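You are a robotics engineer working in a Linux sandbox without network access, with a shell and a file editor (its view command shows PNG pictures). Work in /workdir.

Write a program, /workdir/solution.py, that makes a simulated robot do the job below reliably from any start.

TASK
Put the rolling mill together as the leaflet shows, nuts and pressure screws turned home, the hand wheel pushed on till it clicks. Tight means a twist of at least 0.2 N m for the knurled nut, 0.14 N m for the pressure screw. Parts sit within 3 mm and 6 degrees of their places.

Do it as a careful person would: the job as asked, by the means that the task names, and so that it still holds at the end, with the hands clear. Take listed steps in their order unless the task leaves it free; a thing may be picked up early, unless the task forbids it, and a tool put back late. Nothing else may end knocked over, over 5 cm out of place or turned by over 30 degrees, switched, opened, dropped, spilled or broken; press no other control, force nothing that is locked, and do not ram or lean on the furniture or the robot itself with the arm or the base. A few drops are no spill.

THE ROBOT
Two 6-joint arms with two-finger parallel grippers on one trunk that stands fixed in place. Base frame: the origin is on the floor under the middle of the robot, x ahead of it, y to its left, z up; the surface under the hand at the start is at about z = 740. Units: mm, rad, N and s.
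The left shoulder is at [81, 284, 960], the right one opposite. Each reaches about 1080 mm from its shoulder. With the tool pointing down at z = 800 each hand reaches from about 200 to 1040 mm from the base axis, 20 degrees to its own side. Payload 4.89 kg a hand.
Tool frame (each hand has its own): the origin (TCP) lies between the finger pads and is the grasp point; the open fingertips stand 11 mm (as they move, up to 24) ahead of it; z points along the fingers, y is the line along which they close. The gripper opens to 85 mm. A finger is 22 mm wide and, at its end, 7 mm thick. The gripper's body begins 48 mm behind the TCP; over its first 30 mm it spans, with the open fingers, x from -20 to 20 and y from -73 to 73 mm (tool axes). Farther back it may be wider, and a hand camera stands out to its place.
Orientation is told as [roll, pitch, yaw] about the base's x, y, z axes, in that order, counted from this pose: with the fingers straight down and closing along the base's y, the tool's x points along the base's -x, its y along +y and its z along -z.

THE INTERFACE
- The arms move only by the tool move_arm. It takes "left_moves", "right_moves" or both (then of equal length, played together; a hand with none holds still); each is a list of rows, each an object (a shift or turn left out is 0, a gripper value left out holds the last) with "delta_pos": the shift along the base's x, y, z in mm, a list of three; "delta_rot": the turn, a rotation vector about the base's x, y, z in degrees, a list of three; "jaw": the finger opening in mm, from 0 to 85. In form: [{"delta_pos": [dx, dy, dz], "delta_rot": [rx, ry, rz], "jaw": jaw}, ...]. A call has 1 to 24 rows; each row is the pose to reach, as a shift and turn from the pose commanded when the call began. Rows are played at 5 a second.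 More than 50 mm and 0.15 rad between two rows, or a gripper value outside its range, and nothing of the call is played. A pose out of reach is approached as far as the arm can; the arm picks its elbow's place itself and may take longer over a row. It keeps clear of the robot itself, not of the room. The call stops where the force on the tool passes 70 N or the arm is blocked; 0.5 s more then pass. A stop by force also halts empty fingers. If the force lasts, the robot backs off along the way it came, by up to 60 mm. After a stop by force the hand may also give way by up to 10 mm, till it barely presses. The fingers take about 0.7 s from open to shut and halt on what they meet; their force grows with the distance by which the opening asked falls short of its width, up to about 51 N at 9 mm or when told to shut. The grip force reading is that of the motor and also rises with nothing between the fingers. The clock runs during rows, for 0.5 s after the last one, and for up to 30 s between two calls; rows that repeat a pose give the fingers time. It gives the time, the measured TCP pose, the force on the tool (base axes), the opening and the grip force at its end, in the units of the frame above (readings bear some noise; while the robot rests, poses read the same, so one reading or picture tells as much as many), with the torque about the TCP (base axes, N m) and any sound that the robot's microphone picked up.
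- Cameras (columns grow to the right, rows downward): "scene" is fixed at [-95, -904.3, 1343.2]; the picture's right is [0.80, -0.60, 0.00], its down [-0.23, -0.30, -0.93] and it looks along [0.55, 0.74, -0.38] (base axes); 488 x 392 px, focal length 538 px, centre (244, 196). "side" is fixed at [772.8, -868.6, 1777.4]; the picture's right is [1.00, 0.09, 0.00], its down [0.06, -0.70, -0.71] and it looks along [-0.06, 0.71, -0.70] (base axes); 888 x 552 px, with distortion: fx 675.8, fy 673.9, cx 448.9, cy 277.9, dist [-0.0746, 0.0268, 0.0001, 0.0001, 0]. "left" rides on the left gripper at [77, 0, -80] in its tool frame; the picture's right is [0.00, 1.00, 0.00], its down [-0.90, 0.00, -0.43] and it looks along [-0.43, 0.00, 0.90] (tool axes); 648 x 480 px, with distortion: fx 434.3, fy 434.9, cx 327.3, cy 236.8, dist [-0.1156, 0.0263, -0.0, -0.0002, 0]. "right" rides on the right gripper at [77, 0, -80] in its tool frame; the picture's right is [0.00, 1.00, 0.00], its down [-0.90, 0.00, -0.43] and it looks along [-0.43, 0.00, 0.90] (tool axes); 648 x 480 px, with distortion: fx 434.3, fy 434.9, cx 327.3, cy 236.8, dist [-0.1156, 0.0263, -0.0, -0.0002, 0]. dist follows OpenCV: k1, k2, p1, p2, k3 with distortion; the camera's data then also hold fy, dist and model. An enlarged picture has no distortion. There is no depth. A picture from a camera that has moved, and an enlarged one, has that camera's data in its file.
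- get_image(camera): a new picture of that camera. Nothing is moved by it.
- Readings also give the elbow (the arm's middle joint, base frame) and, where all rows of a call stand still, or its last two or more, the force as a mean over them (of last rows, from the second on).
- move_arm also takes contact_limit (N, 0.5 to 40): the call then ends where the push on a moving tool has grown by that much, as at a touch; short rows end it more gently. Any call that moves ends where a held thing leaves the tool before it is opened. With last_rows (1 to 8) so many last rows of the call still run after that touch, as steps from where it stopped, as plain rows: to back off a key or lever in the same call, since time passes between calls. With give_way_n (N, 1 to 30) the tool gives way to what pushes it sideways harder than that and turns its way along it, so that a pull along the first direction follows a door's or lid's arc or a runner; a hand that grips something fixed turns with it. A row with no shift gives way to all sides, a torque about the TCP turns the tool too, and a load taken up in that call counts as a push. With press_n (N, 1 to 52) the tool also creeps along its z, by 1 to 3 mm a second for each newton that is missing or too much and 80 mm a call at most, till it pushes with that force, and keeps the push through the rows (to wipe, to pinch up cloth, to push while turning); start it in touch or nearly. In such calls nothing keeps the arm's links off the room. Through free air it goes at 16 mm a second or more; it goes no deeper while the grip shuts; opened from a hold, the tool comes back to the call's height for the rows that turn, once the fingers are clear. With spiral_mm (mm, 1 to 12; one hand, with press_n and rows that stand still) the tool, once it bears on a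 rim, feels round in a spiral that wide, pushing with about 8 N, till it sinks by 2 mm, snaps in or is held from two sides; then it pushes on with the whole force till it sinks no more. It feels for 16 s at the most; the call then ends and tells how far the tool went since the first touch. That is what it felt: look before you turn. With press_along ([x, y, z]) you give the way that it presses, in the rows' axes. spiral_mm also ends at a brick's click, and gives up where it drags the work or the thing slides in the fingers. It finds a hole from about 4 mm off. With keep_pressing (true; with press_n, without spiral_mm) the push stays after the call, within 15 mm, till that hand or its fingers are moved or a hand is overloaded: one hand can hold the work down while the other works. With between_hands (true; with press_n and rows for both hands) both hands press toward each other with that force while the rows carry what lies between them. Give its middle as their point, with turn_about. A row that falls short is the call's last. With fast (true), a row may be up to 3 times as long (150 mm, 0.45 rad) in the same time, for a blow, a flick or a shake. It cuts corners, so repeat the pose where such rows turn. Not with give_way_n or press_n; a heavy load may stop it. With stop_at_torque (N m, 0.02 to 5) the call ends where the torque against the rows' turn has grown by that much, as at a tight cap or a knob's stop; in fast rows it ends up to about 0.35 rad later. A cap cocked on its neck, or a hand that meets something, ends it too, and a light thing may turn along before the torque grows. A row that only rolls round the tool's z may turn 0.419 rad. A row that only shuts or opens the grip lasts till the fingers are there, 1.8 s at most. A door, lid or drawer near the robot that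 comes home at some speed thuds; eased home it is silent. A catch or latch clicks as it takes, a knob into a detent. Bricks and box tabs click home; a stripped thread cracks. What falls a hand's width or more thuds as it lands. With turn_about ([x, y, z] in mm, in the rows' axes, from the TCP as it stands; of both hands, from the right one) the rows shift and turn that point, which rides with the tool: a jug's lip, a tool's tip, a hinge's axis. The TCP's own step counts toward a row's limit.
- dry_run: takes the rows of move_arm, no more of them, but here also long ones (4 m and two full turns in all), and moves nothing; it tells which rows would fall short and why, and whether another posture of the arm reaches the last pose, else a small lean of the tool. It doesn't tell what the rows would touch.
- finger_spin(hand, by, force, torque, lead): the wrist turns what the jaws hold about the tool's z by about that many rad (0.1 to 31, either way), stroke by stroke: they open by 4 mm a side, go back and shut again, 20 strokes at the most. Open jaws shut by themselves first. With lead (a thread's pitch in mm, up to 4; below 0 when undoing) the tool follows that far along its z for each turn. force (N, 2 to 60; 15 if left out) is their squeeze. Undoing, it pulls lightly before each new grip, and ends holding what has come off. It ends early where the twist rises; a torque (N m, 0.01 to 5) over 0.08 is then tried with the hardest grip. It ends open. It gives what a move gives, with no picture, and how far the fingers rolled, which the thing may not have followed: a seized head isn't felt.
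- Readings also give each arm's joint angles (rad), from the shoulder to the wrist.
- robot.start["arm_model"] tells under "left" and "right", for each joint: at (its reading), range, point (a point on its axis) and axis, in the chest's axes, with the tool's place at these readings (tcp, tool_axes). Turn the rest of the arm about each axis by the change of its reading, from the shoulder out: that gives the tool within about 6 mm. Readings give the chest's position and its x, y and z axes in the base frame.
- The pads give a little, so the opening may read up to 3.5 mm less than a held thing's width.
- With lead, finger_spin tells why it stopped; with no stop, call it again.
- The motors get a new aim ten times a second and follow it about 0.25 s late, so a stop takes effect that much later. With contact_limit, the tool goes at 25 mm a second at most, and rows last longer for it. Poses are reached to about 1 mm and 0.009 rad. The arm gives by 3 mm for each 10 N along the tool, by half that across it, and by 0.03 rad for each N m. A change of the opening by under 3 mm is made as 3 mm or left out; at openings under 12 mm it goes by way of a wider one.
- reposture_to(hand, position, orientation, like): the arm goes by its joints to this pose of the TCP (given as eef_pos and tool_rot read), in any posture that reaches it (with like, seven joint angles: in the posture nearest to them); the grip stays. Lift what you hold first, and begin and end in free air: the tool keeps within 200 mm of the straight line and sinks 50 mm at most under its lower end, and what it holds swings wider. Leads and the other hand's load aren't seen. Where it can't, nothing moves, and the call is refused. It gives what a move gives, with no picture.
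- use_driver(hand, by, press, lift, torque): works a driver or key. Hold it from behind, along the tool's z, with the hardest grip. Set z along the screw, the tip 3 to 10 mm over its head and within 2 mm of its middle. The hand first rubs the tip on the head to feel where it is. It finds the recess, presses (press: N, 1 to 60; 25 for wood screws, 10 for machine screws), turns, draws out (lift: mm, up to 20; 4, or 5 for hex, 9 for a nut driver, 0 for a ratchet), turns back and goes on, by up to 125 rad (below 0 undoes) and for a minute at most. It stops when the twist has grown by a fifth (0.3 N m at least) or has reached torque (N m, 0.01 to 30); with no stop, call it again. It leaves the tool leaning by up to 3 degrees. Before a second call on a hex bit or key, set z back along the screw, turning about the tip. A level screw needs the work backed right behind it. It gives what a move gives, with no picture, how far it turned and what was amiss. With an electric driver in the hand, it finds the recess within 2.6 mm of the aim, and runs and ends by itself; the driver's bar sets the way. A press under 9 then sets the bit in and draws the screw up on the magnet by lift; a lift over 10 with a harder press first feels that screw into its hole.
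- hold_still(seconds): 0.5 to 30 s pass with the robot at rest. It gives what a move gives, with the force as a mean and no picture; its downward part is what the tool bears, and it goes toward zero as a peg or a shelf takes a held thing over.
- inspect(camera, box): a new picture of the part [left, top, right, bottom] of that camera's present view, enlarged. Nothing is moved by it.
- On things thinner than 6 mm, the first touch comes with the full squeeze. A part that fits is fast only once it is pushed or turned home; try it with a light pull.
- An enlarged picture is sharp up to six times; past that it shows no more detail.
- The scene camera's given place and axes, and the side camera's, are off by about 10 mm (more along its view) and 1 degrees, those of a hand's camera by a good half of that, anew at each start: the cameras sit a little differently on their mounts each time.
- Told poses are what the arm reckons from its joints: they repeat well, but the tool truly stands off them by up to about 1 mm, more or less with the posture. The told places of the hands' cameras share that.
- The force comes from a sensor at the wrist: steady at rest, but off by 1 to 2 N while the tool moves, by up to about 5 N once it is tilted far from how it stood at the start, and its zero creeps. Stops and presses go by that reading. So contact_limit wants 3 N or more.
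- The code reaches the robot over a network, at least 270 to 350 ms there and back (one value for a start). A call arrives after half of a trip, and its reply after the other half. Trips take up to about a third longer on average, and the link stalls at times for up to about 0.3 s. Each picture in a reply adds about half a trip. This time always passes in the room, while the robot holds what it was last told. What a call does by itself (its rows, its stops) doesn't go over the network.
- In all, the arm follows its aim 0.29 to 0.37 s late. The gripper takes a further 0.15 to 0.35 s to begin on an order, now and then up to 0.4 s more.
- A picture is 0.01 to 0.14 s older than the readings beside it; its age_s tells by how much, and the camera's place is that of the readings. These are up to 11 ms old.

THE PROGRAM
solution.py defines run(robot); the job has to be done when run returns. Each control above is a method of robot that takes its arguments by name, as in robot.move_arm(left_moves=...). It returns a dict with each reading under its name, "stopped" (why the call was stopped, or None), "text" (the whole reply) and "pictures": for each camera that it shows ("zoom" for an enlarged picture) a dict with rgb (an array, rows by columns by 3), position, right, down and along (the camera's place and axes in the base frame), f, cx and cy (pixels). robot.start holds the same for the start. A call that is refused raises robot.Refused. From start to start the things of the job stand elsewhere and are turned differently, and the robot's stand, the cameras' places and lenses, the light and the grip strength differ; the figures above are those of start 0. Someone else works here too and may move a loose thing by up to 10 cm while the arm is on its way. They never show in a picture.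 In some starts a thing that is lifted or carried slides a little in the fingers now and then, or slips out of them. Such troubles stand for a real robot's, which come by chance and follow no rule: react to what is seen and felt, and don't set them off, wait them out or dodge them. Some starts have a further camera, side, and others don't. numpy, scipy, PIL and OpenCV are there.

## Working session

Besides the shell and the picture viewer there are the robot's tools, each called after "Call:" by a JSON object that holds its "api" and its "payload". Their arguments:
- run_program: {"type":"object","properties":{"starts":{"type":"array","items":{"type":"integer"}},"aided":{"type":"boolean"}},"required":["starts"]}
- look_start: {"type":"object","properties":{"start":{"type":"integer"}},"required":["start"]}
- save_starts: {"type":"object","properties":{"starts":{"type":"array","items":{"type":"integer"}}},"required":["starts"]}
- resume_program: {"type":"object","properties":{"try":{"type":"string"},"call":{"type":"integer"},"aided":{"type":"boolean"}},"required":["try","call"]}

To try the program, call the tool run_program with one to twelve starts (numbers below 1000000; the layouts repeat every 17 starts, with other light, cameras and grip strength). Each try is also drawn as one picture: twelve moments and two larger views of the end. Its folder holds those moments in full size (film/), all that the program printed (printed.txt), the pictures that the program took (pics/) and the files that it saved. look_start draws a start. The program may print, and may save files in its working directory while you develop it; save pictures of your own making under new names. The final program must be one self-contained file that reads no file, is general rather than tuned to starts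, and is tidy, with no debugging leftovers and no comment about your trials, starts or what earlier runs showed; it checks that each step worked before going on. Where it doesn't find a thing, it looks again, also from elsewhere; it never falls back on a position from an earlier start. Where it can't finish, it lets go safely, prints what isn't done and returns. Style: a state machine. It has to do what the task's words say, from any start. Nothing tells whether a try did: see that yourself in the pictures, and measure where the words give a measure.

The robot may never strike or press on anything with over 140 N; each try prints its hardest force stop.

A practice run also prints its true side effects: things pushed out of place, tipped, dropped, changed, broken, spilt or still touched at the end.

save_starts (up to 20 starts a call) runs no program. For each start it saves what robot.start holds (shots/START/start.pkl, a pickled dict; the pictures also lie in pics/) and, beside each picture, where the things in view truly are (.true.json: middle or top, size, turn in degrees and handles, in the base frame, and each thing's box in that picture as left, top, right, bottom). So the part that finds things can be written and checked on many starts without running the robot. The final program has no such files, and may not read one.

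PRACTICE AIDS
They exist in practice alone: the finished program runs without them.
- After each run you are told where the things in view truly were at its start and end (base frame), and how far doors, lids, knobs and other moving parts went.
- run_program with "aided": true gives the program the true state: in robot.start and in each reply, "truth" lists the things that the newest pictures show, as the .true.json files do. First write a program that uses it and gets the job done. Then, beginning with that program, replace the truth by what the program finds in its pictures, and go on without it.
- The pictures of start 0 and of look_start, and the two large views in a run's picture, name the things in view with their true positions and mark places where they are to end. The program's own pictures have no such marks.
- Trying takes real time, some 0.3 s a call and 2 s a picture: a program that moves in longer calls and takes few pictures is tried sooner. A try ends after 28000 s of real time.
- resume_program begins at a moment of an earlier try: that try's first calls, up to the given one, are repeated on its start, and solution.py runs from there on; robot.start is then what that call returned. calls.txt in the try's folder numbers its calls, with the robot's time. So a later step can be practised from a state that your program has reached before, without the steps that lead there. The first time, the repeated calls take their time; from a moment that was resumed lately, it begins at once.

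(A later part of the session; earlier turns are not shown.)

```bash
cd /workdir; cat src/c_vision.py src/e_bench.py
```

```text
# ---------------------------------------------------------------- vision

EDGE_CONTRAST = 2.5
DIRECTIONS = 12


class Picture:
    """A picture with its lens, the pose of the tool that took it and the camera's mount on that tool."""

    def __init__(self, data, tool, mount, blockers=()):
        self.rgb = np.ascontiguousarray(data["rgb"], np.uint8)
        self.focal = np.array([data["f"], data.get("fy", data["f"])], np.float32)
        self.centre = np.array([data["cx"], data["cy"]], np.float32) - 0.5
        self.lens = np.array(data.get("dist", (0, 0)), np.float32)[:2]
        self.tool, self.mount = tool, mount
        self.blockers = list(blockers)

    @property
    def camera(self):
        return self.tool @ self.mount

    def slopes(self):
        """Gradients of the three colours, along the columns and along the rows."""
        tones = cv2.GaussianBlur(np.sqrt(self.rgb.astype(np.float32) + 12) * 20, (0, 0), 0.9)
        return [cv2.Sobel(tones, -1, dx, 1 - dx, scale=0.125) for dx in (1, 0)]

    def edge_maps(self):
        """For each of several directions, how clear an edge with that normal lies near each pixel."""
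        gx, gy = self.slopes
        xx, xy, yy = ((a * b).mean(2) for a, b in ((gx, gx), (gx, gy), (gy, gy)))
        maps = []
        for angle in np.arange(DIRECTIONS) * np.pi / DIRECTIONS:
            c, s = float(np.cos(angle)), float(np.sin(angle))
            across = c * c * xx + 2 * c * s * xy + s * s * yy
            clarity = np.maximum(across - 3 * (xx + yy - across), 0) / (across + (2 * EDGE_CONTRAST) ** 2)
            maps.append(cv2.GaussianBlur(cv2.dilate(clarity, np.ones((3, 3))), (0, 0), 1.0))
        return np.array(maps)

    def tints(self):
        """How much redder, bluer and lighter than the green of the bench top each pixel is."""
        tones = np.log(cv2.GaussianBlur(self.rgb.astype(np.float32), (0, 0), 1.2) + 6)
        tints = np.dstack([tones[..., 0] - tones[..., 1], tones[..., 2] - tones[..., 1], tones[..., 1]])
        green = np.array([-0.17, -0.13, 4.7])
        for width in (0.13, 0.08):
            near = np.hypot(*(tints[::4, ::4, :2] - green[:2]).transpose(2, 0, 1)) < width
            if near.sum() > 200:
                green = np.median(tints[::4, ::4][near], 0)
        return tints - green

    def paints(self):
        """The colour class of each pixel."""
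        red, blue, light = self.tints.transpose(2, 0, 1)
        return np.select([(np.hypot(red, blue) < 0.095) & (light > -0.9) & (light < 0.45), blue - 0.5 * red > 0.19,
                          (red > 0.7) & (blue > -0.4), blue < -0.11, light > 0.3, light < -0.45],
                         [GREEN, BLUE, RED, GOLD, GLARE, DARK], GREY)

    def bent(self, x, y, z):
        """Columns and rows of points whose coordinates in the camera's frame are given."""
        depth = np.maximum(z, 1.0)
        x, y = x / depth, y / depth
        square = np.minimum(x * x + y * y, 2.0)
        gain = 1 + square * (self.lens[0] + self.lens[1] * square)
        return x * gain * self.focal[0] + self.centre[0], y * gain * self.focal[1] + self.centre[1]

    def pixels(self, points):
        return np.stack(self.bent(*points.T), 1)

    def project(self, points):
        return self.pixels(apply(inverse(self.camera), np.atleast_2d(points)))

    def rays(self, pixels):
        """Directions, in base axes, in which the pixels look."""
        bent = flat = (np.atleast_2d(pixels) - self.centre) / self.focal
        for _ in range(8):
            square = (flat ** 2).sum(1, keepdims=True)
            flat = bent / (1 + self.lens[0] * square + self.lens[1] * square ** 2)
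        return unit(np.c_[flat, np.ones(len(flat))] @ self.camera[:3, :3].T)

    def on_level(self, pixels, level):
        """The points at a given height that the pixels show."""
        eye, rays = self.camera[:3, 3], self.rays(pixels)
        return eye + rays * (level - eye[2]) / np.minimum(rays[:, 2:], -0.05)

    def contains(self, pixels, margin=3):
        return ((pixels > margin) & (pixels < np.array(self.rgb.shape[1::-1]) - 1 - margin)).all(1)

    def silhouette(self, shape, place, margin=0):
        """The pixels that a shape covers, grown by a margin."""
        mask = np.zeros(self.rgb.shape[:2], np.uint8)
        seen = inverse(self.camera) @ place
        for corners in shape.hulls:
            points = apply(seen, corners)
            points = points[points[:, 2] > 10]
            if len(points) > 2:
                hull = cv2.convexHull(np.round(np.clip(self.pixels(points), -3000, 3000) * 4).astype(np.int32))
                cv2.fillConvexPoly(mask, hull, 1, shift=2)
        return grown(mask, margin)

    def facing_edges(self, shape, seen):
        """Edge points that a shape, posed in the camera's frame, shows: their indices and normals in the picture."""
        index = shape.visible(inverse(seen)[:3, 3])
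        points = apply(seen, shape.points[index])
        along = self.pixels(points + 0.5 * shape.tangents[index] @ seen[:3, :3].T) - self.pixels(points)
        keep = (points[:, 2] > 20) & (np.linalg.norm(along, axis=1) * points[:, 2] > 0.1 * self.focal[0])
        return index[keep], unit(along[keep])[:, ::-1] * (1, -1)

    def shows(self, points, blockers=()):
        """Which of the points, given in the camera's frame, lie in the picture and are not hidden."""
        keep = self.contains(self.pixels(points)) & (np.abs(points[:, :2]).max(1, initial=0) < 1.1 * points[:, 2])
        for other, place in [*self.blockers, *blockers]:
            into = inverse(place) @ self.camera
            keep[keep] = ~other.hides(apply(into, points[keep]), into[:3, 3])
        return keep

    def outline(self, shape, seen, blockers=()):
        """The edge points of a shape that show in the picture: indices, pixels and normals."""
        index, normals = self.facing_edges(shape, seen)
        points = apply(seen, shape.points[index])
        keep = self.shows(points, blockers)
        return index[keep], self.pixels(points[keep]), normals[keep]

    def edge_offsets(self, pixels, normals, reach):
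        """For each pixel, how far along its normal the likeliest edge lies, and how clear it is (0 to 1)."""
        steps = np.arange(-np.ceil(reach) - 1, np.ceil(reach) + 2)
        grid = (pixels[:, None] + steps[None, :, None] * normals[:, None]).astype(np.float32)
        gx, gy = (cv2.remap(slope, grid[..., 0], grid[..., 1], cv2.INTER_LINEAR) for slope in self.slopes)
        nx, ny = normals[:, 0, None, None], normals[:, 1, None, None]
        across = np.sqrt(((gx * nx + gy * ny) ** 2).mean(2))
        along = np.sqrt(((gy * nx - gx * ny) ** 2).mean(2))
        before, here, after = across[:, :-2], across[:, 1:-1], across[:, 2:]
        peak = (here >= before) & (here > after) & (here > 1.8 * along[:, 1:-1])
        offsets = steps[1:-1] + 0.5 * (after - before) / np.maximum(2 * here - before - after, 1e-6) * peak
        clarity = peak * here ** 2 / (here ** 2 + EDGE_CONTRAST ** 2)
        best = np.argmax(clarity * here ** 0.25 * np.exp(-1.5 * (offsets / reach) ** 2), 1)
        rows = np.arange(len(best))
        return offsets[rows, best], clarity[rows, best]


def grown(mask, margin):
    kernel = cv2.getStructuringElement(cv2.MORPH_ELLIPSE, (2 * abs(margin) + 1,) * 2)
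    return (cv2.dilate if margin > 0 else cv2.erode)(mask.astype(np.uint8), kernel) > 0


def fit_edges(sights, places, spread, reaches):
    """Adjust parameters till the edges of shapes lie on the edges in pictures.

    sights: (picture, shape, blockers) triples; places(x): each shape's pose in its camera's frame;
    spread: prior deviation of each parameter; reaches: search range in mm for each round.
    Returns the parameters, the share of each sight's edges that was found, and the covariance.
    """
    spread = np.asarray(spread, float)
    x = np.zeros(len(spread))
    normal, support = np.eye(len(x)), []
    for reach in reaches:
        seen = places(x)
        nudged = [places(x + 0.01 * row) for row in np.eye(len(x))]
        rows, gaps, weights, widths, support = [], [], [], [], []
        for k, (picture, shape, blockers) in enumerate(sights):
            index, pixels, normals = picture.outline(shape, seen[k], blockers)
            if len(index) < 8:
                support.append(0.0)
                continue
            points = shape.points[index]
            scale = picture.focal[0] / np.median(apply(seen[k], points)[:, 2])
            width = max(reach * scale, 1.5)
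            offsets, clarity = picture.edge_offsets(pixels, normals, width)
            slopes = [((picture.pixels(apply(place[k], points)) - pixels) * normals).sum(1) for place in nudged]
            rows.append(np.array(slopes).T * 100 * spread)
            gaps.append(offsets)
            weights.append(clarity / (1.0 + 0.5 * width) ** 2)
            widths.append(np.full(len(index), width))
            support.append(float(np.mean(clarity * (np.abs(offsets) < max(0.5 * scale, 1.2)))))
        if not rows:
            break
        rows, gaps, weights, widths = np.vstack(rows), *map(np.concatenate, (gaps, weights, widths))
        step = np.zeros(len(x))
        for tolerance in (1.0, 0.6, 0.4, 0.3):
            robust = weights / (1 + ((gaps - rows @ step) / (tolerance * widths)) ** 2) ** 2
            normal = rows.T @ (rows * robust[:, None]) + np.eye(len(x))
            step = np.linalg.solve(normal, rows.T @ (robust * gaps) - x / spread)
        x = x + step * spread
    return x, support, np.linalg.inv(normal) * np.outer(spread, spread)


# ---------------------------------------------------------------- the bench and the ways across it


@dataclass(eq=False)
class Thing:
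    kind: Kind
    place: np.ndarray
    loose: bool = True
    score: float = 1.0

    @property
    def centre(self):
        return apply(self.place, self.kind.shape.centre)

    def overlaps(self, other):
        inside = apply(inverse(other.place) @ self.place, self.kind.shape.core)
        return (other.kind.shape.distance(inside) < 0).mean() > 0.15

    def turned(self, yaw):
        """Its place after a turn about the upright through its middle."""
        return pose(*self.centre, yaw=yaw) @ shifted(self.place, -self.centre)


class Bench:
    """What is known to stand on and round the bench, and how much room that leaves the arms."""

    TRAVEL_HEIGHT = 140.0

    def __init__(self, frame_place, hands):
        self.frame = Thing(FRAME, frame_place, loose=False)
        self.leaflet = Thing(LEAFLET, frame_place @ pose(x=190), loose=False)
        self.things = [self.frame, self.leaflet]
        self.hands = hands
        self.random = np.random.default_rng(0)

    @property
    def level(self):
        return self.frame.place[2, 3]

    @contextlib.contextmanager
    def supposing(self, things):
        actual, self.things = self.things, things
        try:
            yield
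        finally:
            self.things = actual

    def solids(self, but=()):
        return [(thing.kind.shape, thing.place) for thing in self.things if thing not in but]

    def room_round(self, shape, place, but=()):
        """The gap between a shape and everything but the table top."""
        others = [*self.solids(but), (ROOM, self.frame.place), (STAND, np.eye(4))]
        return min(shape.gap(place, *other) for other in others)

    def height(self, shape, place):
        return apply(place, shape.corners)[:, 2].min() - self.level

    def arm_room(self, hand, angles):
        """The gap round an arm's links. It also shrinks toward postures in which the arm has been blocked."""
        centres, radii = hand.bulk(tuple(angles))

        def gap(shape, place, links, allowance=0):
            return shape.nearest(apply(inverse(place), centres[links]), radii[links] + allowance)

        fixed = [*self.solids(), (ROOM, self.frame.place), (TABLE, self.frame.place)]
        return min(*(gap(shape, place, Arm.MOVING) for shape, place in fixed),
                   gap(STAND, np.eye(4), Arm.FROM_ELBOW), gap(BERTH, self.frame.place, Arm.WRIST_END),
                   gap(hand_shape(85), hand.chain(angles)[0], Arm.FOREARM, 20),
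                   *(60 * np.abs(angles - posture)[:4].max() for posture in hand.blocked))

    def other(self, hand):
        return next(one for one in self.hands if one is not hand)

    def room_from_other_arm(self, hand, angles, parked=False):
        other = self.other(hand)
        centres, radii = hand.bulk(tuple(angles))
        others, other_radii = other.bulk(tuple(other.joints(other.parking) if parked else other.angles))
        return (np.linalg.norm(centres[:, None] - others, axis=2) - radii[:, None] - other_radii).min()

    def room(self, hand, angles, opening, load=None):
        """The least gap round a gripper and what it holds; round the arm's links a third of it will do."""
        tool = hand.chain(angles)[0]
        bodies = [(hand_shape(round(opening)), tool)] + ([(load.shape, tool @ load.place)] if load else [])
        return min(3 * self.arm_room(hand, angles), self.room_from_other_arm(hand, angles),
                   *(min(self.room_round(*body), self.height(*body)) for body in bodies))

    def lowest(self, tool, load):
        """The height over the table of a gripper and what it holds."""
        return min(self.height(hand_shape(30), tool), self.height(load.shape, tool @ load.place) if load else np.inf)

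    def aloft(self, hand, tool, height, load):
        """Joint angles that lift the tool till it and its load are at a height, drawn in as far as that needs."""
        lifted, inward = raised(tool, max(height - self.lowest(tool, load), 0)), unit((hand.base - tool[:3, 3]) * (1, 1, 0))
        postures = (hand.joints(shifted(lifted, pull * inward)) for pull in range(0, 200, 10))
        return next((angles for angles in postures if angles is not None), None)

    def route(self, hand, target, opening, load=None):
        """Poses that lead the tool to a target, clear of everything and well over the table, or None."""
        start, end = hand.angles, hand.joints(target)
        if end is None:
            return None
        ends = [(tool[:3, 3], self.room(hand, angles, opening, load), self.lowest(tool, load))
                for tool, angles in ((hand.tool, start), (target, end))]

        def free(angles):
            tool = hand.chain(angles)[0]
            gap = min(18, *(0.7 * room - 1 + 0.1 * np.linalg.norm(tool[:3, 3] - point) for point, room, _ in ends))
            floor = min(100, *(low - 15 + 0.5 * np.linalg.norm(tool[:2, 3] - point[:2]) for point, _, low in ends))
            return (tool[2, 2] < -0.2 and self.lowest(tool, load) > floor and hand.joints(tool) is not None
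                    and self.room(hand, angles, opening, load) >= gap)

        def clear(stops):
            return all(angles is not None for angles in stops) and all(map(free, self.sweep(hand, stops)[:-1]))

        plain = [[start, self.aloft(hand, hand.tool, height, load), self.aloft(hand, target, height, load), end]
                 for height in self.TRAVEL_HEIGHT + np.array([0, 50, 90, 140])]
        near = [[start, end]] if np.linalg.norm(difference(hand.tool, target)[:2]) < 50 else []
        stops = next(filter(clear, near + plain), None)
        if stops is None:
            stops = self.explore(hand, plain[1], free)
            if stops is None:
                return None
            stops = self.straighten(stops, clear)
        return [hand.chain(angles)[0] for angles in self.sweep(hand, stops, 1.0 if load else 1.25)]

    def explore(self, hand, plain, free):
        """Postures that join the ends of a blocked way, found by growing a tree of free ones from each; or None."""
        start, up, down, end = plain
        trees = [[[start]], [[end]]]
        low = np.maximum(np.minimum(start, end) - 0.7, hand.limits[:, 0])
        high = np.minimum(np.maximum(start, end) + 0.7, hand.limits[:, 1])

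        def grow(tree, aim, most):
            branch = min(tree, key=lambda branch: np.linalg.norm((branch[-1] - aim) * (3, 3, 2.5, 1.5, 1.5, 0.7)))
            for angles in itertools.takewhile(free, self.sweep(hand, [branch[-1], aim])[:most]):
                branch = [*branch, angles]
                tree.append(branch)
            return branch

        for tree, root, lifted in zip(trees, (start, end), (up, down)):
            sidesteps = [hand.joints(shifted(hand.chain(root)[0], (*side, 45))) for side in circle(80, count=8)]
            for aim in (*sidesteps, lifted):
                if aim is not None:
                    grow(tree, aim, None)
        for attempt in range(1600):
            one, other = trees if attempt % 2 else trees[::-1]
            nearby = one[self.random.integers(len(one))][-1] + self.random.normal(0, 0.2, 6)
            first = grow(one, nearby if attempt % 4 < 2 else self.random.uniform(low, high), 6)
            second = grow(other, first[-1], None)
            if np.allclose(first[-1], second[-1]):
                return first + second[-2::-1] if attempt % 2 else second + first[-2::-1]
        return None

    @staticmethod
    def straighten(stops, clear):
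        """Leave out the stops that a straight way can pass by."""
        kept = [0]
        while kept[-1] < len(stops) - 1:
            here = kept[-1]
            kept.append(next((there for there in range(len(stops) - 1, here + 1, -2)
                              if clear([stops[here], stops[there]])), here + 1))
        return [stops[index] for index in kept]

    @staticmethod
    def sweep(hand, stops, pace=1.0):
        """Postures along straight lines in joint space, so far apart that one row of a move reaches the next."""
        postures = []
        for start, end in zip(stops, stops[1:]):
            shares = np.linspace(0, 1, 9)
            tools = [hand.chain(start + share * (end - start))[0] for share in shares]
            steps = np.array([difference(*pair) for pair in zip(tools, tools[1:])])
            lengths = np.maximum(np.linalg.norm(steps[:, :3], axis=1) / 34, np.linalg.norm(steps[:, 3:], axis=1) / 5.8)
            lengths = np.r_[0, np.cumsum(lengths)] / pace
            if lengths[-1] > 0.01:
                marks = np.linspace(0, lengths[-1], int(lengths[-1]) + 2)[1:]
                postures += [start + share * (end - start) for share in np.interp(marks, lengths, shares)]
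        return postures or [stops[-1]]

    def viewpoints(self, hand, point, distance, elevation, bearing_angle, but=()):
        """Poses of the tool from which its camera sees a point, those nearest to a wished direction first."""
        blockers = self.solids(but)
        changes = sorted(itertools.product(range(-48, 49, 8), range(-180, 180, 15), (0, 0.25, -0.2)),
                         key=lambda change: abs(change[0]) + 0.5 * abs(change[1]) + 80 * abs(change[2]))
        for rise, swing, stretch in changes:
            if not 30 <= elevation + rise <= 90:
                continue
            camera = (pose(*point, yaw=bearing_angle + swing) @ pose(pitch=90 + elevation + rise)
                      @ pose(z=-distance * (1 + stretch), yaw=90))
            tool = camera @ inverse(TOLD_MOUNT)
            angles = hand.joints(tool)
            if angles is None or self.height(hand_shape(85), tool) < 45:
                continue
            if min(self.arm_room(hand, angles), self.room_round(hand_shape(85), tool), self.room_from_other_arm(hand, angles)) < 18:
                continue
            if not any(shape.hides(apply(inverse(place), [point]), apply(inverse(place), camera[:3, 3]))[0]
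                       for shape, place in blockers):
                yield tool
```

```bash
cd /workdir; cat src/f_search.py src/g_plan.py
```

```text
# ---------------------------------------------------------------- finding things


def with_contents(holder):
    """A holder and what comes in it, as one shape."""
    prisms = [prism.placed(place) for kind, place in holder.contents for prism in kind.shape.prisms]
    return Shape([*holder.shape.prisms, *prisms], spacing=2.5)


LOOKS = {kind: with_contents(kind) if kind.contents else kind.shape for kind in [FRAME, LEAFLET, *HOLDERS, *PARTS]}


def best_shift(picture, shape, place, shifts, painted=None, blockers=None):
    """Of many shifts of a shape, the one with most of its edges (and its colour) in the picture: score and place."""
    into = inverse(picture.camera)
    if blockers is None:
        index, normals = picture.facing_edges(shape, into @ place)
    else:
        index, _, normals = picture.outline(shape, into @ place, blockers)
    if len(index) < 12:
        return 0.0, place
    count = 90
    chosen = np.linspace(0, len(index) - 1, count).astype(int)
    bins = np.round(np.arctan2(*normals[chosen].T[::-1]) / np.pi * DIRECTIONS).astype(int) % DIRECTIONS
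    points = apply(into @ place, np.vstack([shape.points[index[chosen]], shape.core[:30]])).astype(np.float32)
    x, y = picture.bent(*(points.T[:, None] + (into[:3, :3] @ shifts.T).astype(np.float32)[:, :, None]))
    rows, columns = picture.rgb.shape[:2]
    inside = (x > 0) & (x < columns - 1) & (y > 0) & (y < rows - 1)
    at = ((y + 0.5).astype(np.int32) * columns + (x + 0.5).astype(np.int32)) * inside
    scores = (picture.edge_maps.take(at[:, :count] + bins * rows * columns) * inside[:, :count]).mean(1)
    if painted is not None:
        scores *= (painted.take(at[:, count:]) * inside[:, count:]).mean(1)
    best = np.argmax(scores)
    return scores[best], shifted(place, shifts[best])


def grid(first, second, reach, stride):
    """Shifts within a disc in the plane of two directions."""
    steps = np.arange(-(reach // stride), reach // stride + 1) * stride
    return np.array([a * first + b * second for a in steps for b in steps if np.hypot(a, b) <= reach])


def lying_poses(kind, rest):
    """A kind on one of its resting faces, turned in all ways that look different."""
    if kind.spin is not None and abs(rest[2, :3] @ kind.spin) > 0.99:
        return [rest]
    span = 360 / sum((rest @ twin @ inverse(rest))[2, 2] > 0.9999 for twin in kind.twins)
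    count = int(span / min(12.0, 280 / LOOKS[kind].radius)) + 1
    return [pose(yaw=yaw) @ rest for yaw in np.linspace(0, span, count, endpoint=False)]


def guesses(picture, kind, rest, region, level):
    """The likeliest places of a thing that lies on the table with its middle in a region of the picture."""
    shape = LOOKS[kind]
    rows, columns = np.nonzero(grown(region, 2))
    stride = max(2, int(np.sqrt(len(rows) / 500)) + 1)
    keep = (rows % stride == 0) & (columns % stride == 0)
    if not keep.any():
        return []
    spots = picture.on_level(np.c_[columns[keep], rows[keep]], level + apply(rest, shape.centre)[2])
    middle = np.median(spots, 0)
    places = [shifted(turned, middle - apply(turned, shape.centre)) for turned in lying_poses(kind, rest)]
    if min(picture.silhouette(shape, place).sum() for place in places[::len(places) // 3 + 1]) > 2.5 * region.sum():
        return []
    painted = cv2.GaussianBlur(np.isin(picture.paints, kind.colours).astype(np.float32), (0, 0), 1.5)
    found = [best_shift(picture, shape, place, spots - middle, painted) for place in places]
    return sorted(found, key=lambda pair: -pair[0])[:3]


LYING = (5, 5, 0.6, 0.3, 0.3, 8)
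UNSURE = (8, 8, 8, 1, 1, 5)


def settle(picture, shape, place, spread=LYING, reaches=(4, 3, 2, 1.2, 0.7), blockers=(), axes=np.eye(4)):
    """Fit the place of a thing to a picture. Returns it and the share of its edges that show there."""
    pivot = axes.copy()
    pivot[:3, 3] = apply(place, shape.centre)
    camera, local = inverse(picture.camera) @ pivot, inverse(pivot) @ place
    x, support, _ = fit_edges([(picture, shape, blockers)], lambda x: [camera @ twist(x) @ local], spread, reaches)
    return pivot @ twist(x) @ local, support[0]


# Scores above which a thing is taken to be there, and to be beyond doubt.
SURE, CLEAR = 0.5, 0.64


class Sighting:
    """Judges guesses at what a picture shows, given the things that are already accounted for."""

    def __init__(self, picture, level, things=(), backdrop=None):
        self.picture, self.level = picture, level
        self.backdrop = masked(picture, picture.blockers, 3) | (False if backdrop is None else backdrop)
        self.masks = {}
        for thing in things:
            self.account_for(thing)

    def account_for(self, thing):
        self.masks[thing] = self.picture.silhouette(thing.kind.shape, thing.place, 4)

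    def explained(self, but=None):
        return np.any([self.backdrop, *(mask for thing, mask in self.masks.items() if thing is not but)], 0)

    def blockers(self, but=None):
        return [(thing.kind.shape, thing.place) for thing, mask in self.masks.items() if thing is not but and mask.any()]

    def colour_match(self, kind, place, but=None):
        """The share of a thing that should show at a place, and the share of that which has its colour."""
        points = apply(inverse(self.picture.camera) @ place, LOOKS[kind].core)
        shown = self.picture.shows(points, self.blockers(but))
        if not shown.any():
            return 0.0, 0.0
        x, y = np.round(self.picture.pixels(points[shown])).astype(int).T
        return shown.mean(), np.isin(self.picture.paints[y, x], kind.colours).mean()

    def right_way_round(self, kind, place, but):
        """The place of a thing, or one of its rivals if the thing's own hue fills that outline clearly better."""
        shown, hues = ~self.explained(but), self.picture.tints[..., :2]
        covered = self.picture.silhouette(kind.shape, place) & shown
        if covered.sum() < 200:
            return place
        own = np.median(hues[covered], 0)
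        votes = np.sign(hues @ own - 0.45 * own @ own) * shown
        best, most = place, votes[covered].sum()
        for turn in kind.rivals:
            count = votes[self.picture.silhouette(kind.shape, place @ turn)].sum()
            if count > most + 0.025 * covered.sum():
                best, most = place @ turn, count
        return best

    def judge(self, kind, place, spread=LYING, but=None):
        """The thing fitted near a place, with a score from 0 to 1 for how well it explains the picture there."""
        place, support = settle(self.picture, LOOKS[kind], place, spread, blockers=self.blockers(but))
        if kind.rivals and spread is LYING:
            place = self.right_way_round(kind, place, but)
            place, support = settle(self.picture, LOOKS[kind], place, spread, blockers=self.blockers(but))
        shown, match = self.colour_match(kind, place, but)
        covered = self.picture.silhouette(LOOKS[kind], place)
        ring = grown(covered, 6) & ~grown(covered, 3)
        spill = (np.isin(self.picture.paints, kind.colours) & ~self.explained(but))[ring].sum() / max(ring.sum(), 1)
        return Thing(kind, place, score=support * min(1.0, 1.1 * match) * (1 - 0.8 * spill) * min(1.0, 0.35 + shown))

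    def locate(self, kind, place, but=None):
        """The thing that best fits the picture within a few millimetres of a place."""
        starts = [place, best_shift(self.picture, kind.shape, place, grid(X, Y, 10, 1), None, self.blockers(but))[1]]
        if kind.stand is not None:
            starts += [place @ pose(x=x) for x in (3, -3)] + [place @ pose(yaw=yaw) for yaw in (12, -12) if kind is SCREW]
        return max((self.judge(kind, start, but=but) for start in starts), key=lambda thing: thing.score)

    def is_free(self, thing):
        """Whether no known thing takes up its room, but for the holder that it comes in."""
        others = (other for other in self.masks if thing.kind not in dict(other.kind.contents))
        return not any(thing.overlaps(other) for other in others)

    def in_holders(self, kinds):
        """Things of these kinds that stand in the holders and are not accounted for."""
        found = []
        for holder in list(self.masks):
            for kind, slot in holder.kind.contents:
                place = holder.place @ slot
                if kind in kinds and self.is_free(Thing(kind, place)) and (thing := self.locate(kind, place)).score > 0.4:
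                    self.account_for(thing)
                    found.append(thing)
        return found

    def identify(self, kinds, patch, upright=False, spread=LYING):
        """The thing that best explains a patch of the picture, or None."""
        rough = []
        for kind in kinds:
            painted = patch & np.isin(self.picture.paints, kind.colours)
            rests = kind.rests if kind.stand is None else [kind.stand, *kind.rests]
            for rest in rests[:1] if upright else rests:
                if painted.sum() > 0.15 * patch.sum():
                    found = guesses(self.picture, kind, rest, painted, self.level)
                    rough += [(score, kind, place) for score, place in found]
        rough.sort(key=lambda entry: -entry[0])
        things = [self.judge(kind, place, spread) for score, kind, place in rough[:8] if score > 0.6 * rough[0][0]]
        return max(things, key=lambda thing: thing.score, default=None)

    def reconsider(self, thing, seen, kinds, upright=False):
        """A known thing as it is `seen` here, or in its stead what explains its patch clearly better."""
        if seen.score > CLEAR or thing.kind.stand is not None:
            return seen
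        mask = self.masks.pop(thing)
        patch = grown(mask, 8) & (self.picture.paints != GREEN) & ~self.explained()
        other = self.identify([kind for kind in kinds if not kind.contents], patch, upright)
        better = other and other.score > max(seen.score + 0.08, thing.score, SURE) and self.is_free(other)
        self.masks[thing] = mask
        return other if better else seen

    def discover(self, kinds, upright):
        """Things of these kinds among what is not accounted for, and the spots that stay unexplained."""
        eye = self.picture.camera[:3, 3]
        least = 200 * (self.picture.focal[0] / max(eye[2] - self.level, 150)) ** 2 * 0.6
        found, spots = self.in_holders(kinds), []
        queue = patches((self.picture.paints != GREEN) & ~self.explained(), least)
        while queue:
            patch = queue.pop(0)
            thing = self.identify(kinds, patch, upright)
            if thing is None or thing.score < SURE or not self.is_free(thing):
                spots.append(self.picture.on_level(np.argwhere(patch).mean(0)[::-1], self.level + 10)[0])
                continue
            new = [Thing(kind, thing.place @ place, score=thing.score) for kind, place in thing.kind.contents]
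            thing.loose = not new
            for one in [thing, *new]:
                self.account_for(one)
                found.append(one)
            queue += [rest for rest in patches(patch & ~self.explained(), least) if rest.sum() < 0.9 * patch.sum()]
        return found, spots


def patches(mask, least):
    """The connected parts of a mask that have at least so many pixels, the largest first."""
    count, labels, stats, _ = cv2.connectedComponentsWithStats(grown(grown(mask, -2), 2).astype(np.uint8))
    order = 1 + np.argsort(-stats[1:count, cv2.CC_STAT_AREA])
    return [labels == label for label in order if stats[label, cv2.CC_STAT_AREA] >= least]


def masked(picture, solids, margin):
    mask = np.zeros(picture.rgb.shape[:2], bool)
    for shape, place in solids:
        mask |= picture.silhouette(shape, place)
    return grown(mask, margin)


def blue_patch(pictures, level):
    """The middle of the largest blue patch in any of the pictures, or None."""
    found = [(patch.sum(), picture.on_level(np.argwhere(patch).mean(0)[::-1], level + 50)[0] - 50 * Z)
             for picture in pictures for patch in patches(picture.paints == BLUE, 2500)]
    return max(found, key=lambda pair: pair[0])[1] if found else None


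def find_large(sighting, kind, places, shifts):
    """A thing that fills much of a picture, at one of some places after one of some shifts."""
    painted = np.isin(sighting.picture.paints, kind.colours).astype(np.float32)
    found = [best_shift(sighting.picture, kind.shape, place, shifts, painted) for place in places]
    found.sort(key=lambda pair: -pair[0])
    return max((sighting.judge(kind, place, UNSURE) for _, place in found[:6]), key=lambda thing: thing.score)


def calibrate(hand, views, place):
    """Find how a hand's camera sits, from (picture, opening) views of the frame and of its own fingers.

    Returns the mount, the frame's place, and the share of the frame's edges that fit.
    """
    pictures = [picture for picture, _ in views]
    sightings = []
    for picture in pictures:
        near = best_shift(picture, FRAME.shape, place, grid(X, Y, 26, 2), blockers=())[1]
        sightings.append(inverse(picture.camera) @ settle(picture, FRAME.shape, near, UNSURE, (6, 5, 4, 3, 2, 1))[0])

    def standing(x):
        return moved(place, np.r_[x[:3], 0, 0, x[3]])

    def disagreement(x):
        gaps = [difference(picture.camera @ twist(x[4:]) @ seen, standing(x)) * (1, 1, 0.5, 4, 4, 4)
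                for picture, seen in zip(pictures, sightings)]
        return np.concatenate([*gaps, x / (50, 50, 10, 20, 8, 8, 8, 1, 1, 1)])

    x = least_squares(disagreement, np.zeros(10), loss="soft_l1").x
    place, rough = standing(x), hand.mount @ twist(x[4:])

    def mounted(x):
        lens = np.array([[1 + x[6], 0, x[7], 0], [0, 1 + x[6], x[8], 0], [0, 0, 1, 0], [0, 0, 0, 1]])
        return rough @ twist(x[:6]) @ lens

    pads = [np.diag([1, side, 1, 1.0]) @ pose(0, opening / 2, fingertip(opening))
            for _, opening in views for side in (1, -1)]
    sights = []
    for picture in pictures:
        picture.mount = rough
        bare = copy.copy(picture)
        bare.blockers = []
        sights = [*sights, (bare, PAD, ()), (bare, PAD, ())]
    sights += [(picture, FRAME.shape, ()) for picture in pictures]

    def places(x):
        back, errors = inverse(mounted(x[4:13])), x[13:].reshape(-1, 6)
        return [back @ pad for pad in pads] + [back @ inverse(picture.tool @ twist(error)) @ standing(x)
                                               for picture, error in zip(pictures, errors)]

    spread = [2, 2, 2, 0.5, 2, 2, 3, 0.4, 0.4, 0.4, 0.01, 0.004, 0.004] + [0.4, 0.4, 0.4, 0.05, 0.05, 0.05] * len(views)
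    x, support, _ = fit_edges(sights, places, spread, (2.5, 2, 1.5, 1, 0.7, 0.5, 0.4))
    return mounted(x[4:13]), standing(x), np.median(support[len(pads):])


# ---------------------------------------------------------------- planning

# The tool's pose and opening for taking a thing, and the angle by which the closing fingers turn it.
Pick = namedtuple("Pick", "cost tool opening skew")
# The tool's pose with the part in its seat, the part's turn and lean there, and how far before that it is let go.
Seating = namedtuple("Seating", "cost tool turn drop")
# `goal` is a place on the table, or None for the seat in the mill.
Plan = namedtuple("Plan", "hand thing grip pick goal")

STAND_OFF = 60.0


def effort(tool, angles):
    """How unhandy a posture is: a tilted tool, a stretched arm, a wrist near the end of its turn."""
    return (angle_between(tool[:3, 2], -Z) / 12 + 6 * max(0.0, 0.6 - angles[2]) + 0.2 * abs(angles[5])
            + 2 * max(0.0, abs(angles[5]) - 2.5))


@functools.cache
def clears_own_part(kind, grip):
    return hand_shape(round(grip.width + 6)).gap(grip.tool, kind.shape, np.eye(4)) > 1.5


@functools.cache
def usable_rests(kind, grip):
    """The resting faces on which a part can be taken or put down with a grip, on a bare table."""
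    if not clears_own_part(kind, grip):
        return set()
    corners = hand_shape(round(grip.width)).corners
    return {index for index, rest in enumerate(kind.rests) for tool in (rest @ twin @ grip.tool for twin in kind.twins)
            if tool[2, 2] < -0.45 and apply(tool, corners)[:, 2].min() > 2}


class Planner:
    """Chooses the arm and the grip for a step, with a stop on the table where no single grip will do.

    whim: how much chance weighs in the choice, so that a step that went wrong is tried in another way.
    """

    def __init__(self, bench, step, whim=0.0):
        self.bench, self.step, self.whim = bench, step, whim
        self.way = bench.frame.place[:3, :3] @ step.way
        self.seatings = {}

    def handiest(self, hand, options, appraise):
        """The cheapest of (tool, detail) options, as (cost, tool, detail, result), or None.

        appraise(tool, detail) gives a further cost and a result, or None where the option won't do.
        """
        reachable = [(effort(tool, angles) + self.whim * self.bench.random.random(), tool, detail)
                     for tool, detail in options if tool[2, 2] < -0.3 and (angles := hand.joints(tool)) is not None]
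        best = None
        for cost, tool, detail in sorted(reachable, key=lambda option: option[0]):
            if best is not None and cost >= best[0] - 0.2:
                break
            found = appraise(tool, detail)
            if found is not None and (best is None or cost + found[0] < best[0]):
                best = cost + found[0], tool, detail, found[1]
        return best

    def room(self, hand, tools, opening, margin, but=()):
        """The least gap round the gripper over some poses; None if that is too small or the arm can't take them."""
        least = FAR
        for tool in tools:
            angles = hand.joints(tool)
            if angles is None or self.bench.arm_room(hand, angles) < 3 * margin:
                return None
            least = min(least, self.bench.room_round(hand_shape(round(opening)), tool, but),
                        self.bench.room_from_other_arm(hand, angles, parked=True) - 20)
            if least < margin:
                return None
        return least

    def pick(self, hand, thing, grip, skew=0, margin=3.0, twins=None):
        """The best way to take a thing with a grip, or None."""
        shape, slant = thing.kind.shape, np.radians(abs(skew))
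        opening = min(85, round(grip.width / np.cos(slant) + 36 * np.tan(slant) + 8 + 2 * margin))
        turned = thing.turned(skew)

        def appraise(tool, _):
            if self.bench.height(hand_shape(round(grip.width)), tool) < 0.65 * margin:
                return None
            if skew and hand_shape(opening).gap(tool, shape, thing.place) < 2:
                return None
            ways = [tool, tool @ pose(z=-STAND_OFF), tool @ pose(z=-20), raised(tool, 40)]
            room = self.room(hand, ways, opening, margin, [thing])
            return None if room is None else (0.3 * max(0.0, 8 - room), None)

        if not clears_own_part(thing.kind, grip) or skew and self.bench.room_round(shape, turned, [thing]) < 2:
            return None
        best = self.handiest(hand, [(turned @ twin @ grip.tool, None) for twin in twins or thing.kind.twins], appraise)
        return best and Pick(best[0], best[1], opening, skew)

    def push(self, thing):
        """The hand and the pick with which the fingertips can best push a thing into its seat, or None."""
        options = [(hand, pick) for hand in self.bench.hands for push in thing.kind.pushes
                   if (pick := self.pick(hand, thing, push, margin=1.0))]
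        return min(options, key=lambda option: option[1].cost, default=None)

    def seating(self, hand, held, width, margin=1.8):
        """The best way to bring a part, held at a place in the tool's frame, to its seat, or None."""
        step, seat = self.step, self.bench.frame.place @ self.step.seat

        def appraise(tool, _):
            backs = np.linspace(step.slack, step.entry + 10, int(step.entry / 20) + 2)
            ways = [shifted(tool, -back * self.way) for back in backs] + [step.leaving(tool)]
            room = self.room(hand, ways, width + 8, margin)
            if room is None:
                return None
            drop = step.slack
            while drop > 0 and self.room(hand, [shifted(tool, (1 - drop) * self.way)], width + 8, margin):
                drop -= 1
            return 0.3 * max(0.0, 8 - room) + 0.1 * drop, drop

        side = inverse(seat)[:3, :3] @ unit(np.cross(Z, hand.base - seat[:3, 3]))
        for lean in (0, 1, 2, 3, 4) if step.thread else (0,):
            tipped = pose(z=step.rim) @ twist(np.r_[0, 0, 0, lean * side]) @ pose(z=-step.rim)
            options = [(seat @ tipped @ twin @ inverse(held), tipped @ twin) for twin in step.kind.twins]
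            best = self.handiest(hand, options, appraise)
            if best:
                return Seating(best[0] + 3 * lean, *best[1:])
        return None

    def seating_for(self, hand, grip):
        """The seating for a grip. A threaded part may be set in with any grip, and gripped anew to be turned."""
        if (hand, grip) not in self.seatings:
            fit = (grip.firm or self.step.thread) and clears_own_part(self.step.kind, grip)
            self.seatings[hand, grip] = self.seating(hand, inverse(grip.tool), grip.width) if fit else None
        return self.seatings[hand, grip]

    def direct(self, things, **leeway):
        """The cheapest plan that takes one of the things straight to its seat, or None."""
        best, least = None, np.inf
        for grip, hand, thing in itertools.product(self.step.kind.grips, self.bench.hands, things):
            if grip.cost >= least - 0.5:
                break
            seating = self.seating_for(hand, grip)
            pick = seating and grip.cost + seating.cost < least - 0.3 and self.pick(hand, thing, grip, **leeway)
            if pick and grip.cost + seating.cost + pick.cost < least:
                best, least = Plan(hand, thing, grip, pick, None), grip.cost + seating.cost + pick.cost
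        return best

    def regrips(self):
        """For each resting face, how many stops on the table it takes till a grip can fit the part."""
        kind, needed = self.step.kind, {}
        for grip in kind.grips:
            rests = usable_rests(kind, grip) - set(needed)
            if rests and any(self.seating_for(hand, grip) for hand in self.bench.hands):
                needed.update(dict.fromkeys(rests, 0))
        for count in (1, 2, 3):
            known = set(needed)
            for grip in kind.grips:
                if usable_rests(kind, grip) & known:
                    needed.update(dict.fromkeys(usable_rests(kind, grip) - known, count))
        return needed

    def free_spots(self, hand, thing):
        """Bare spots on the table, the best for a hand to work at first."""
        radius = thing.kind.shape.radius + 22
        clearing = Shape([cylinder(radius, 1, 60, count=10)], spacing=10)
        spots = apply(self.bench.frame.place, [(x, y, 0) for x in np.linspace(radius - 235, 160, 9)
                                               for y in range(-480, 421, 30)])
        shared = np.array([560, hand.sign * 90, self.bench.level])
        for spot in sorted(spots, key=lambda spot: np.linalg.norm(spot - shared)):
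            place = pose(*spot)
            if (self.bench.room_round(clearing, place) > 0
                    and FRAME.shape.gap(self.bench.frame.place, clearing, place) > 15):
                yield spot

    def set_down(self, hand, thing, grip, rest, final):
        """A place on the table, on a resting face, where a hand can leave a thing that it holds, or None."""
        others = [other for other in self.bench.things if other is not thing]

        def appraise(_, place):
            there = Thing(thing.kind, place)
            with self.bench.supposing([*others, there]):
                fine = self.pick(hand, there, grip, twins=[pose()]) and (not final or self.direct([there]))
            return (0, None) if fine else None

        upright = min((rest @ twin for twin in thing.kind.twins), key=lambda place: (place @ grip.tool)[2, 2])
        for spot in itertools.islice(self.free_spots(hand, thing), 0, 30, 3):
            places = [pose(*spot, yaw=yaw) @ upright for yaw in range(0, 360, 15)]
            best = self.handiest(hand, [(place @ grip.tool, place) for place in places], appraise)
            if best:
                return best[2]
        return None

    def relay(self, things, **leeway):
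        """A plan that brings one of the things nearer to a pose from which it can be fitted, or None."""
        kind = self.step.kind
        for count in sorted(set(self.regrips.values())):
            for grip, hand, thing in itertools.product(kind.grips, self.bench.hands, things):
                rests = [index for index in usable_rests(kind, grip) if self.regrips.get(index) == count]
                pick = rests and self.pick(hand, thing, grip, **leeway)
                for index in rests if pick else ():
                    goal = self.set_down(hand, thing, grip, kind.rests[index], count == 0)
                    if goal is not None:
                        return Plan(hand, thing, grip, pick, goal)
        return None

    def put_aside(self, hand, thing, grip):
        """Any free place on the table for a thing that a hand holds, or None. What comes in a holder stays there."""
        rests = sorted(usable_rests(thing.kind, grip)) if thing.kind.stand is None else ()
        goals = (self.set_down(hand, thing, grip, thing.kind.rests[index], False) for index in rests)
        return next((goal for goal in goals if goal is not None), None)

    def make_room(self, things):
        """A plan that takes a loose neighbour away from one of the things, or None."""
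        for thing, other in itertools.product(things, self.bench.things):
            gap = thing.kind.shape.gap(thing.place, other.kind.shape, other.place)
            if other.loose and other not in things and gap < FAR:
                for grip, hand in itertools.product(other.kind.grips, self.bench.hands):
                    pick = self.pick(hand, other, grip)
                    goal = self.put_aside(hand, other, grip) if pick else None
                    if goal is not None:
                        return Plan(hand, other, grip, pick, goal)
        return None

    def plans(self, things):
        """Plans, or None in their place, from the roomiest to the tightest."""
        yield self.direct(things)
        yield self.relay(things)
        for skew in (15, -15, 28, -28, 40, -40):
            yield self.relay(things, skew=skew)
        yield self.make_room(things)
        yield self.direct(things, margin=1.0)
        yield self.relay(things, margin=1.0)

    def plan(self, things):
        return next(filter(None, self.plans(things)), None)

    def turning(self):
        """The hand, the grip and the seating with which a threaded part can best be turned, or None."""
        options = [(hand, grip, seating) for hand in self.bench.hands for grip in self.step.kind.grips
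                   if grip.firm and (seating := self.seating_for(hand, grip))]
        return min(options, key=lambda option: option[2].cost, default=None)
```

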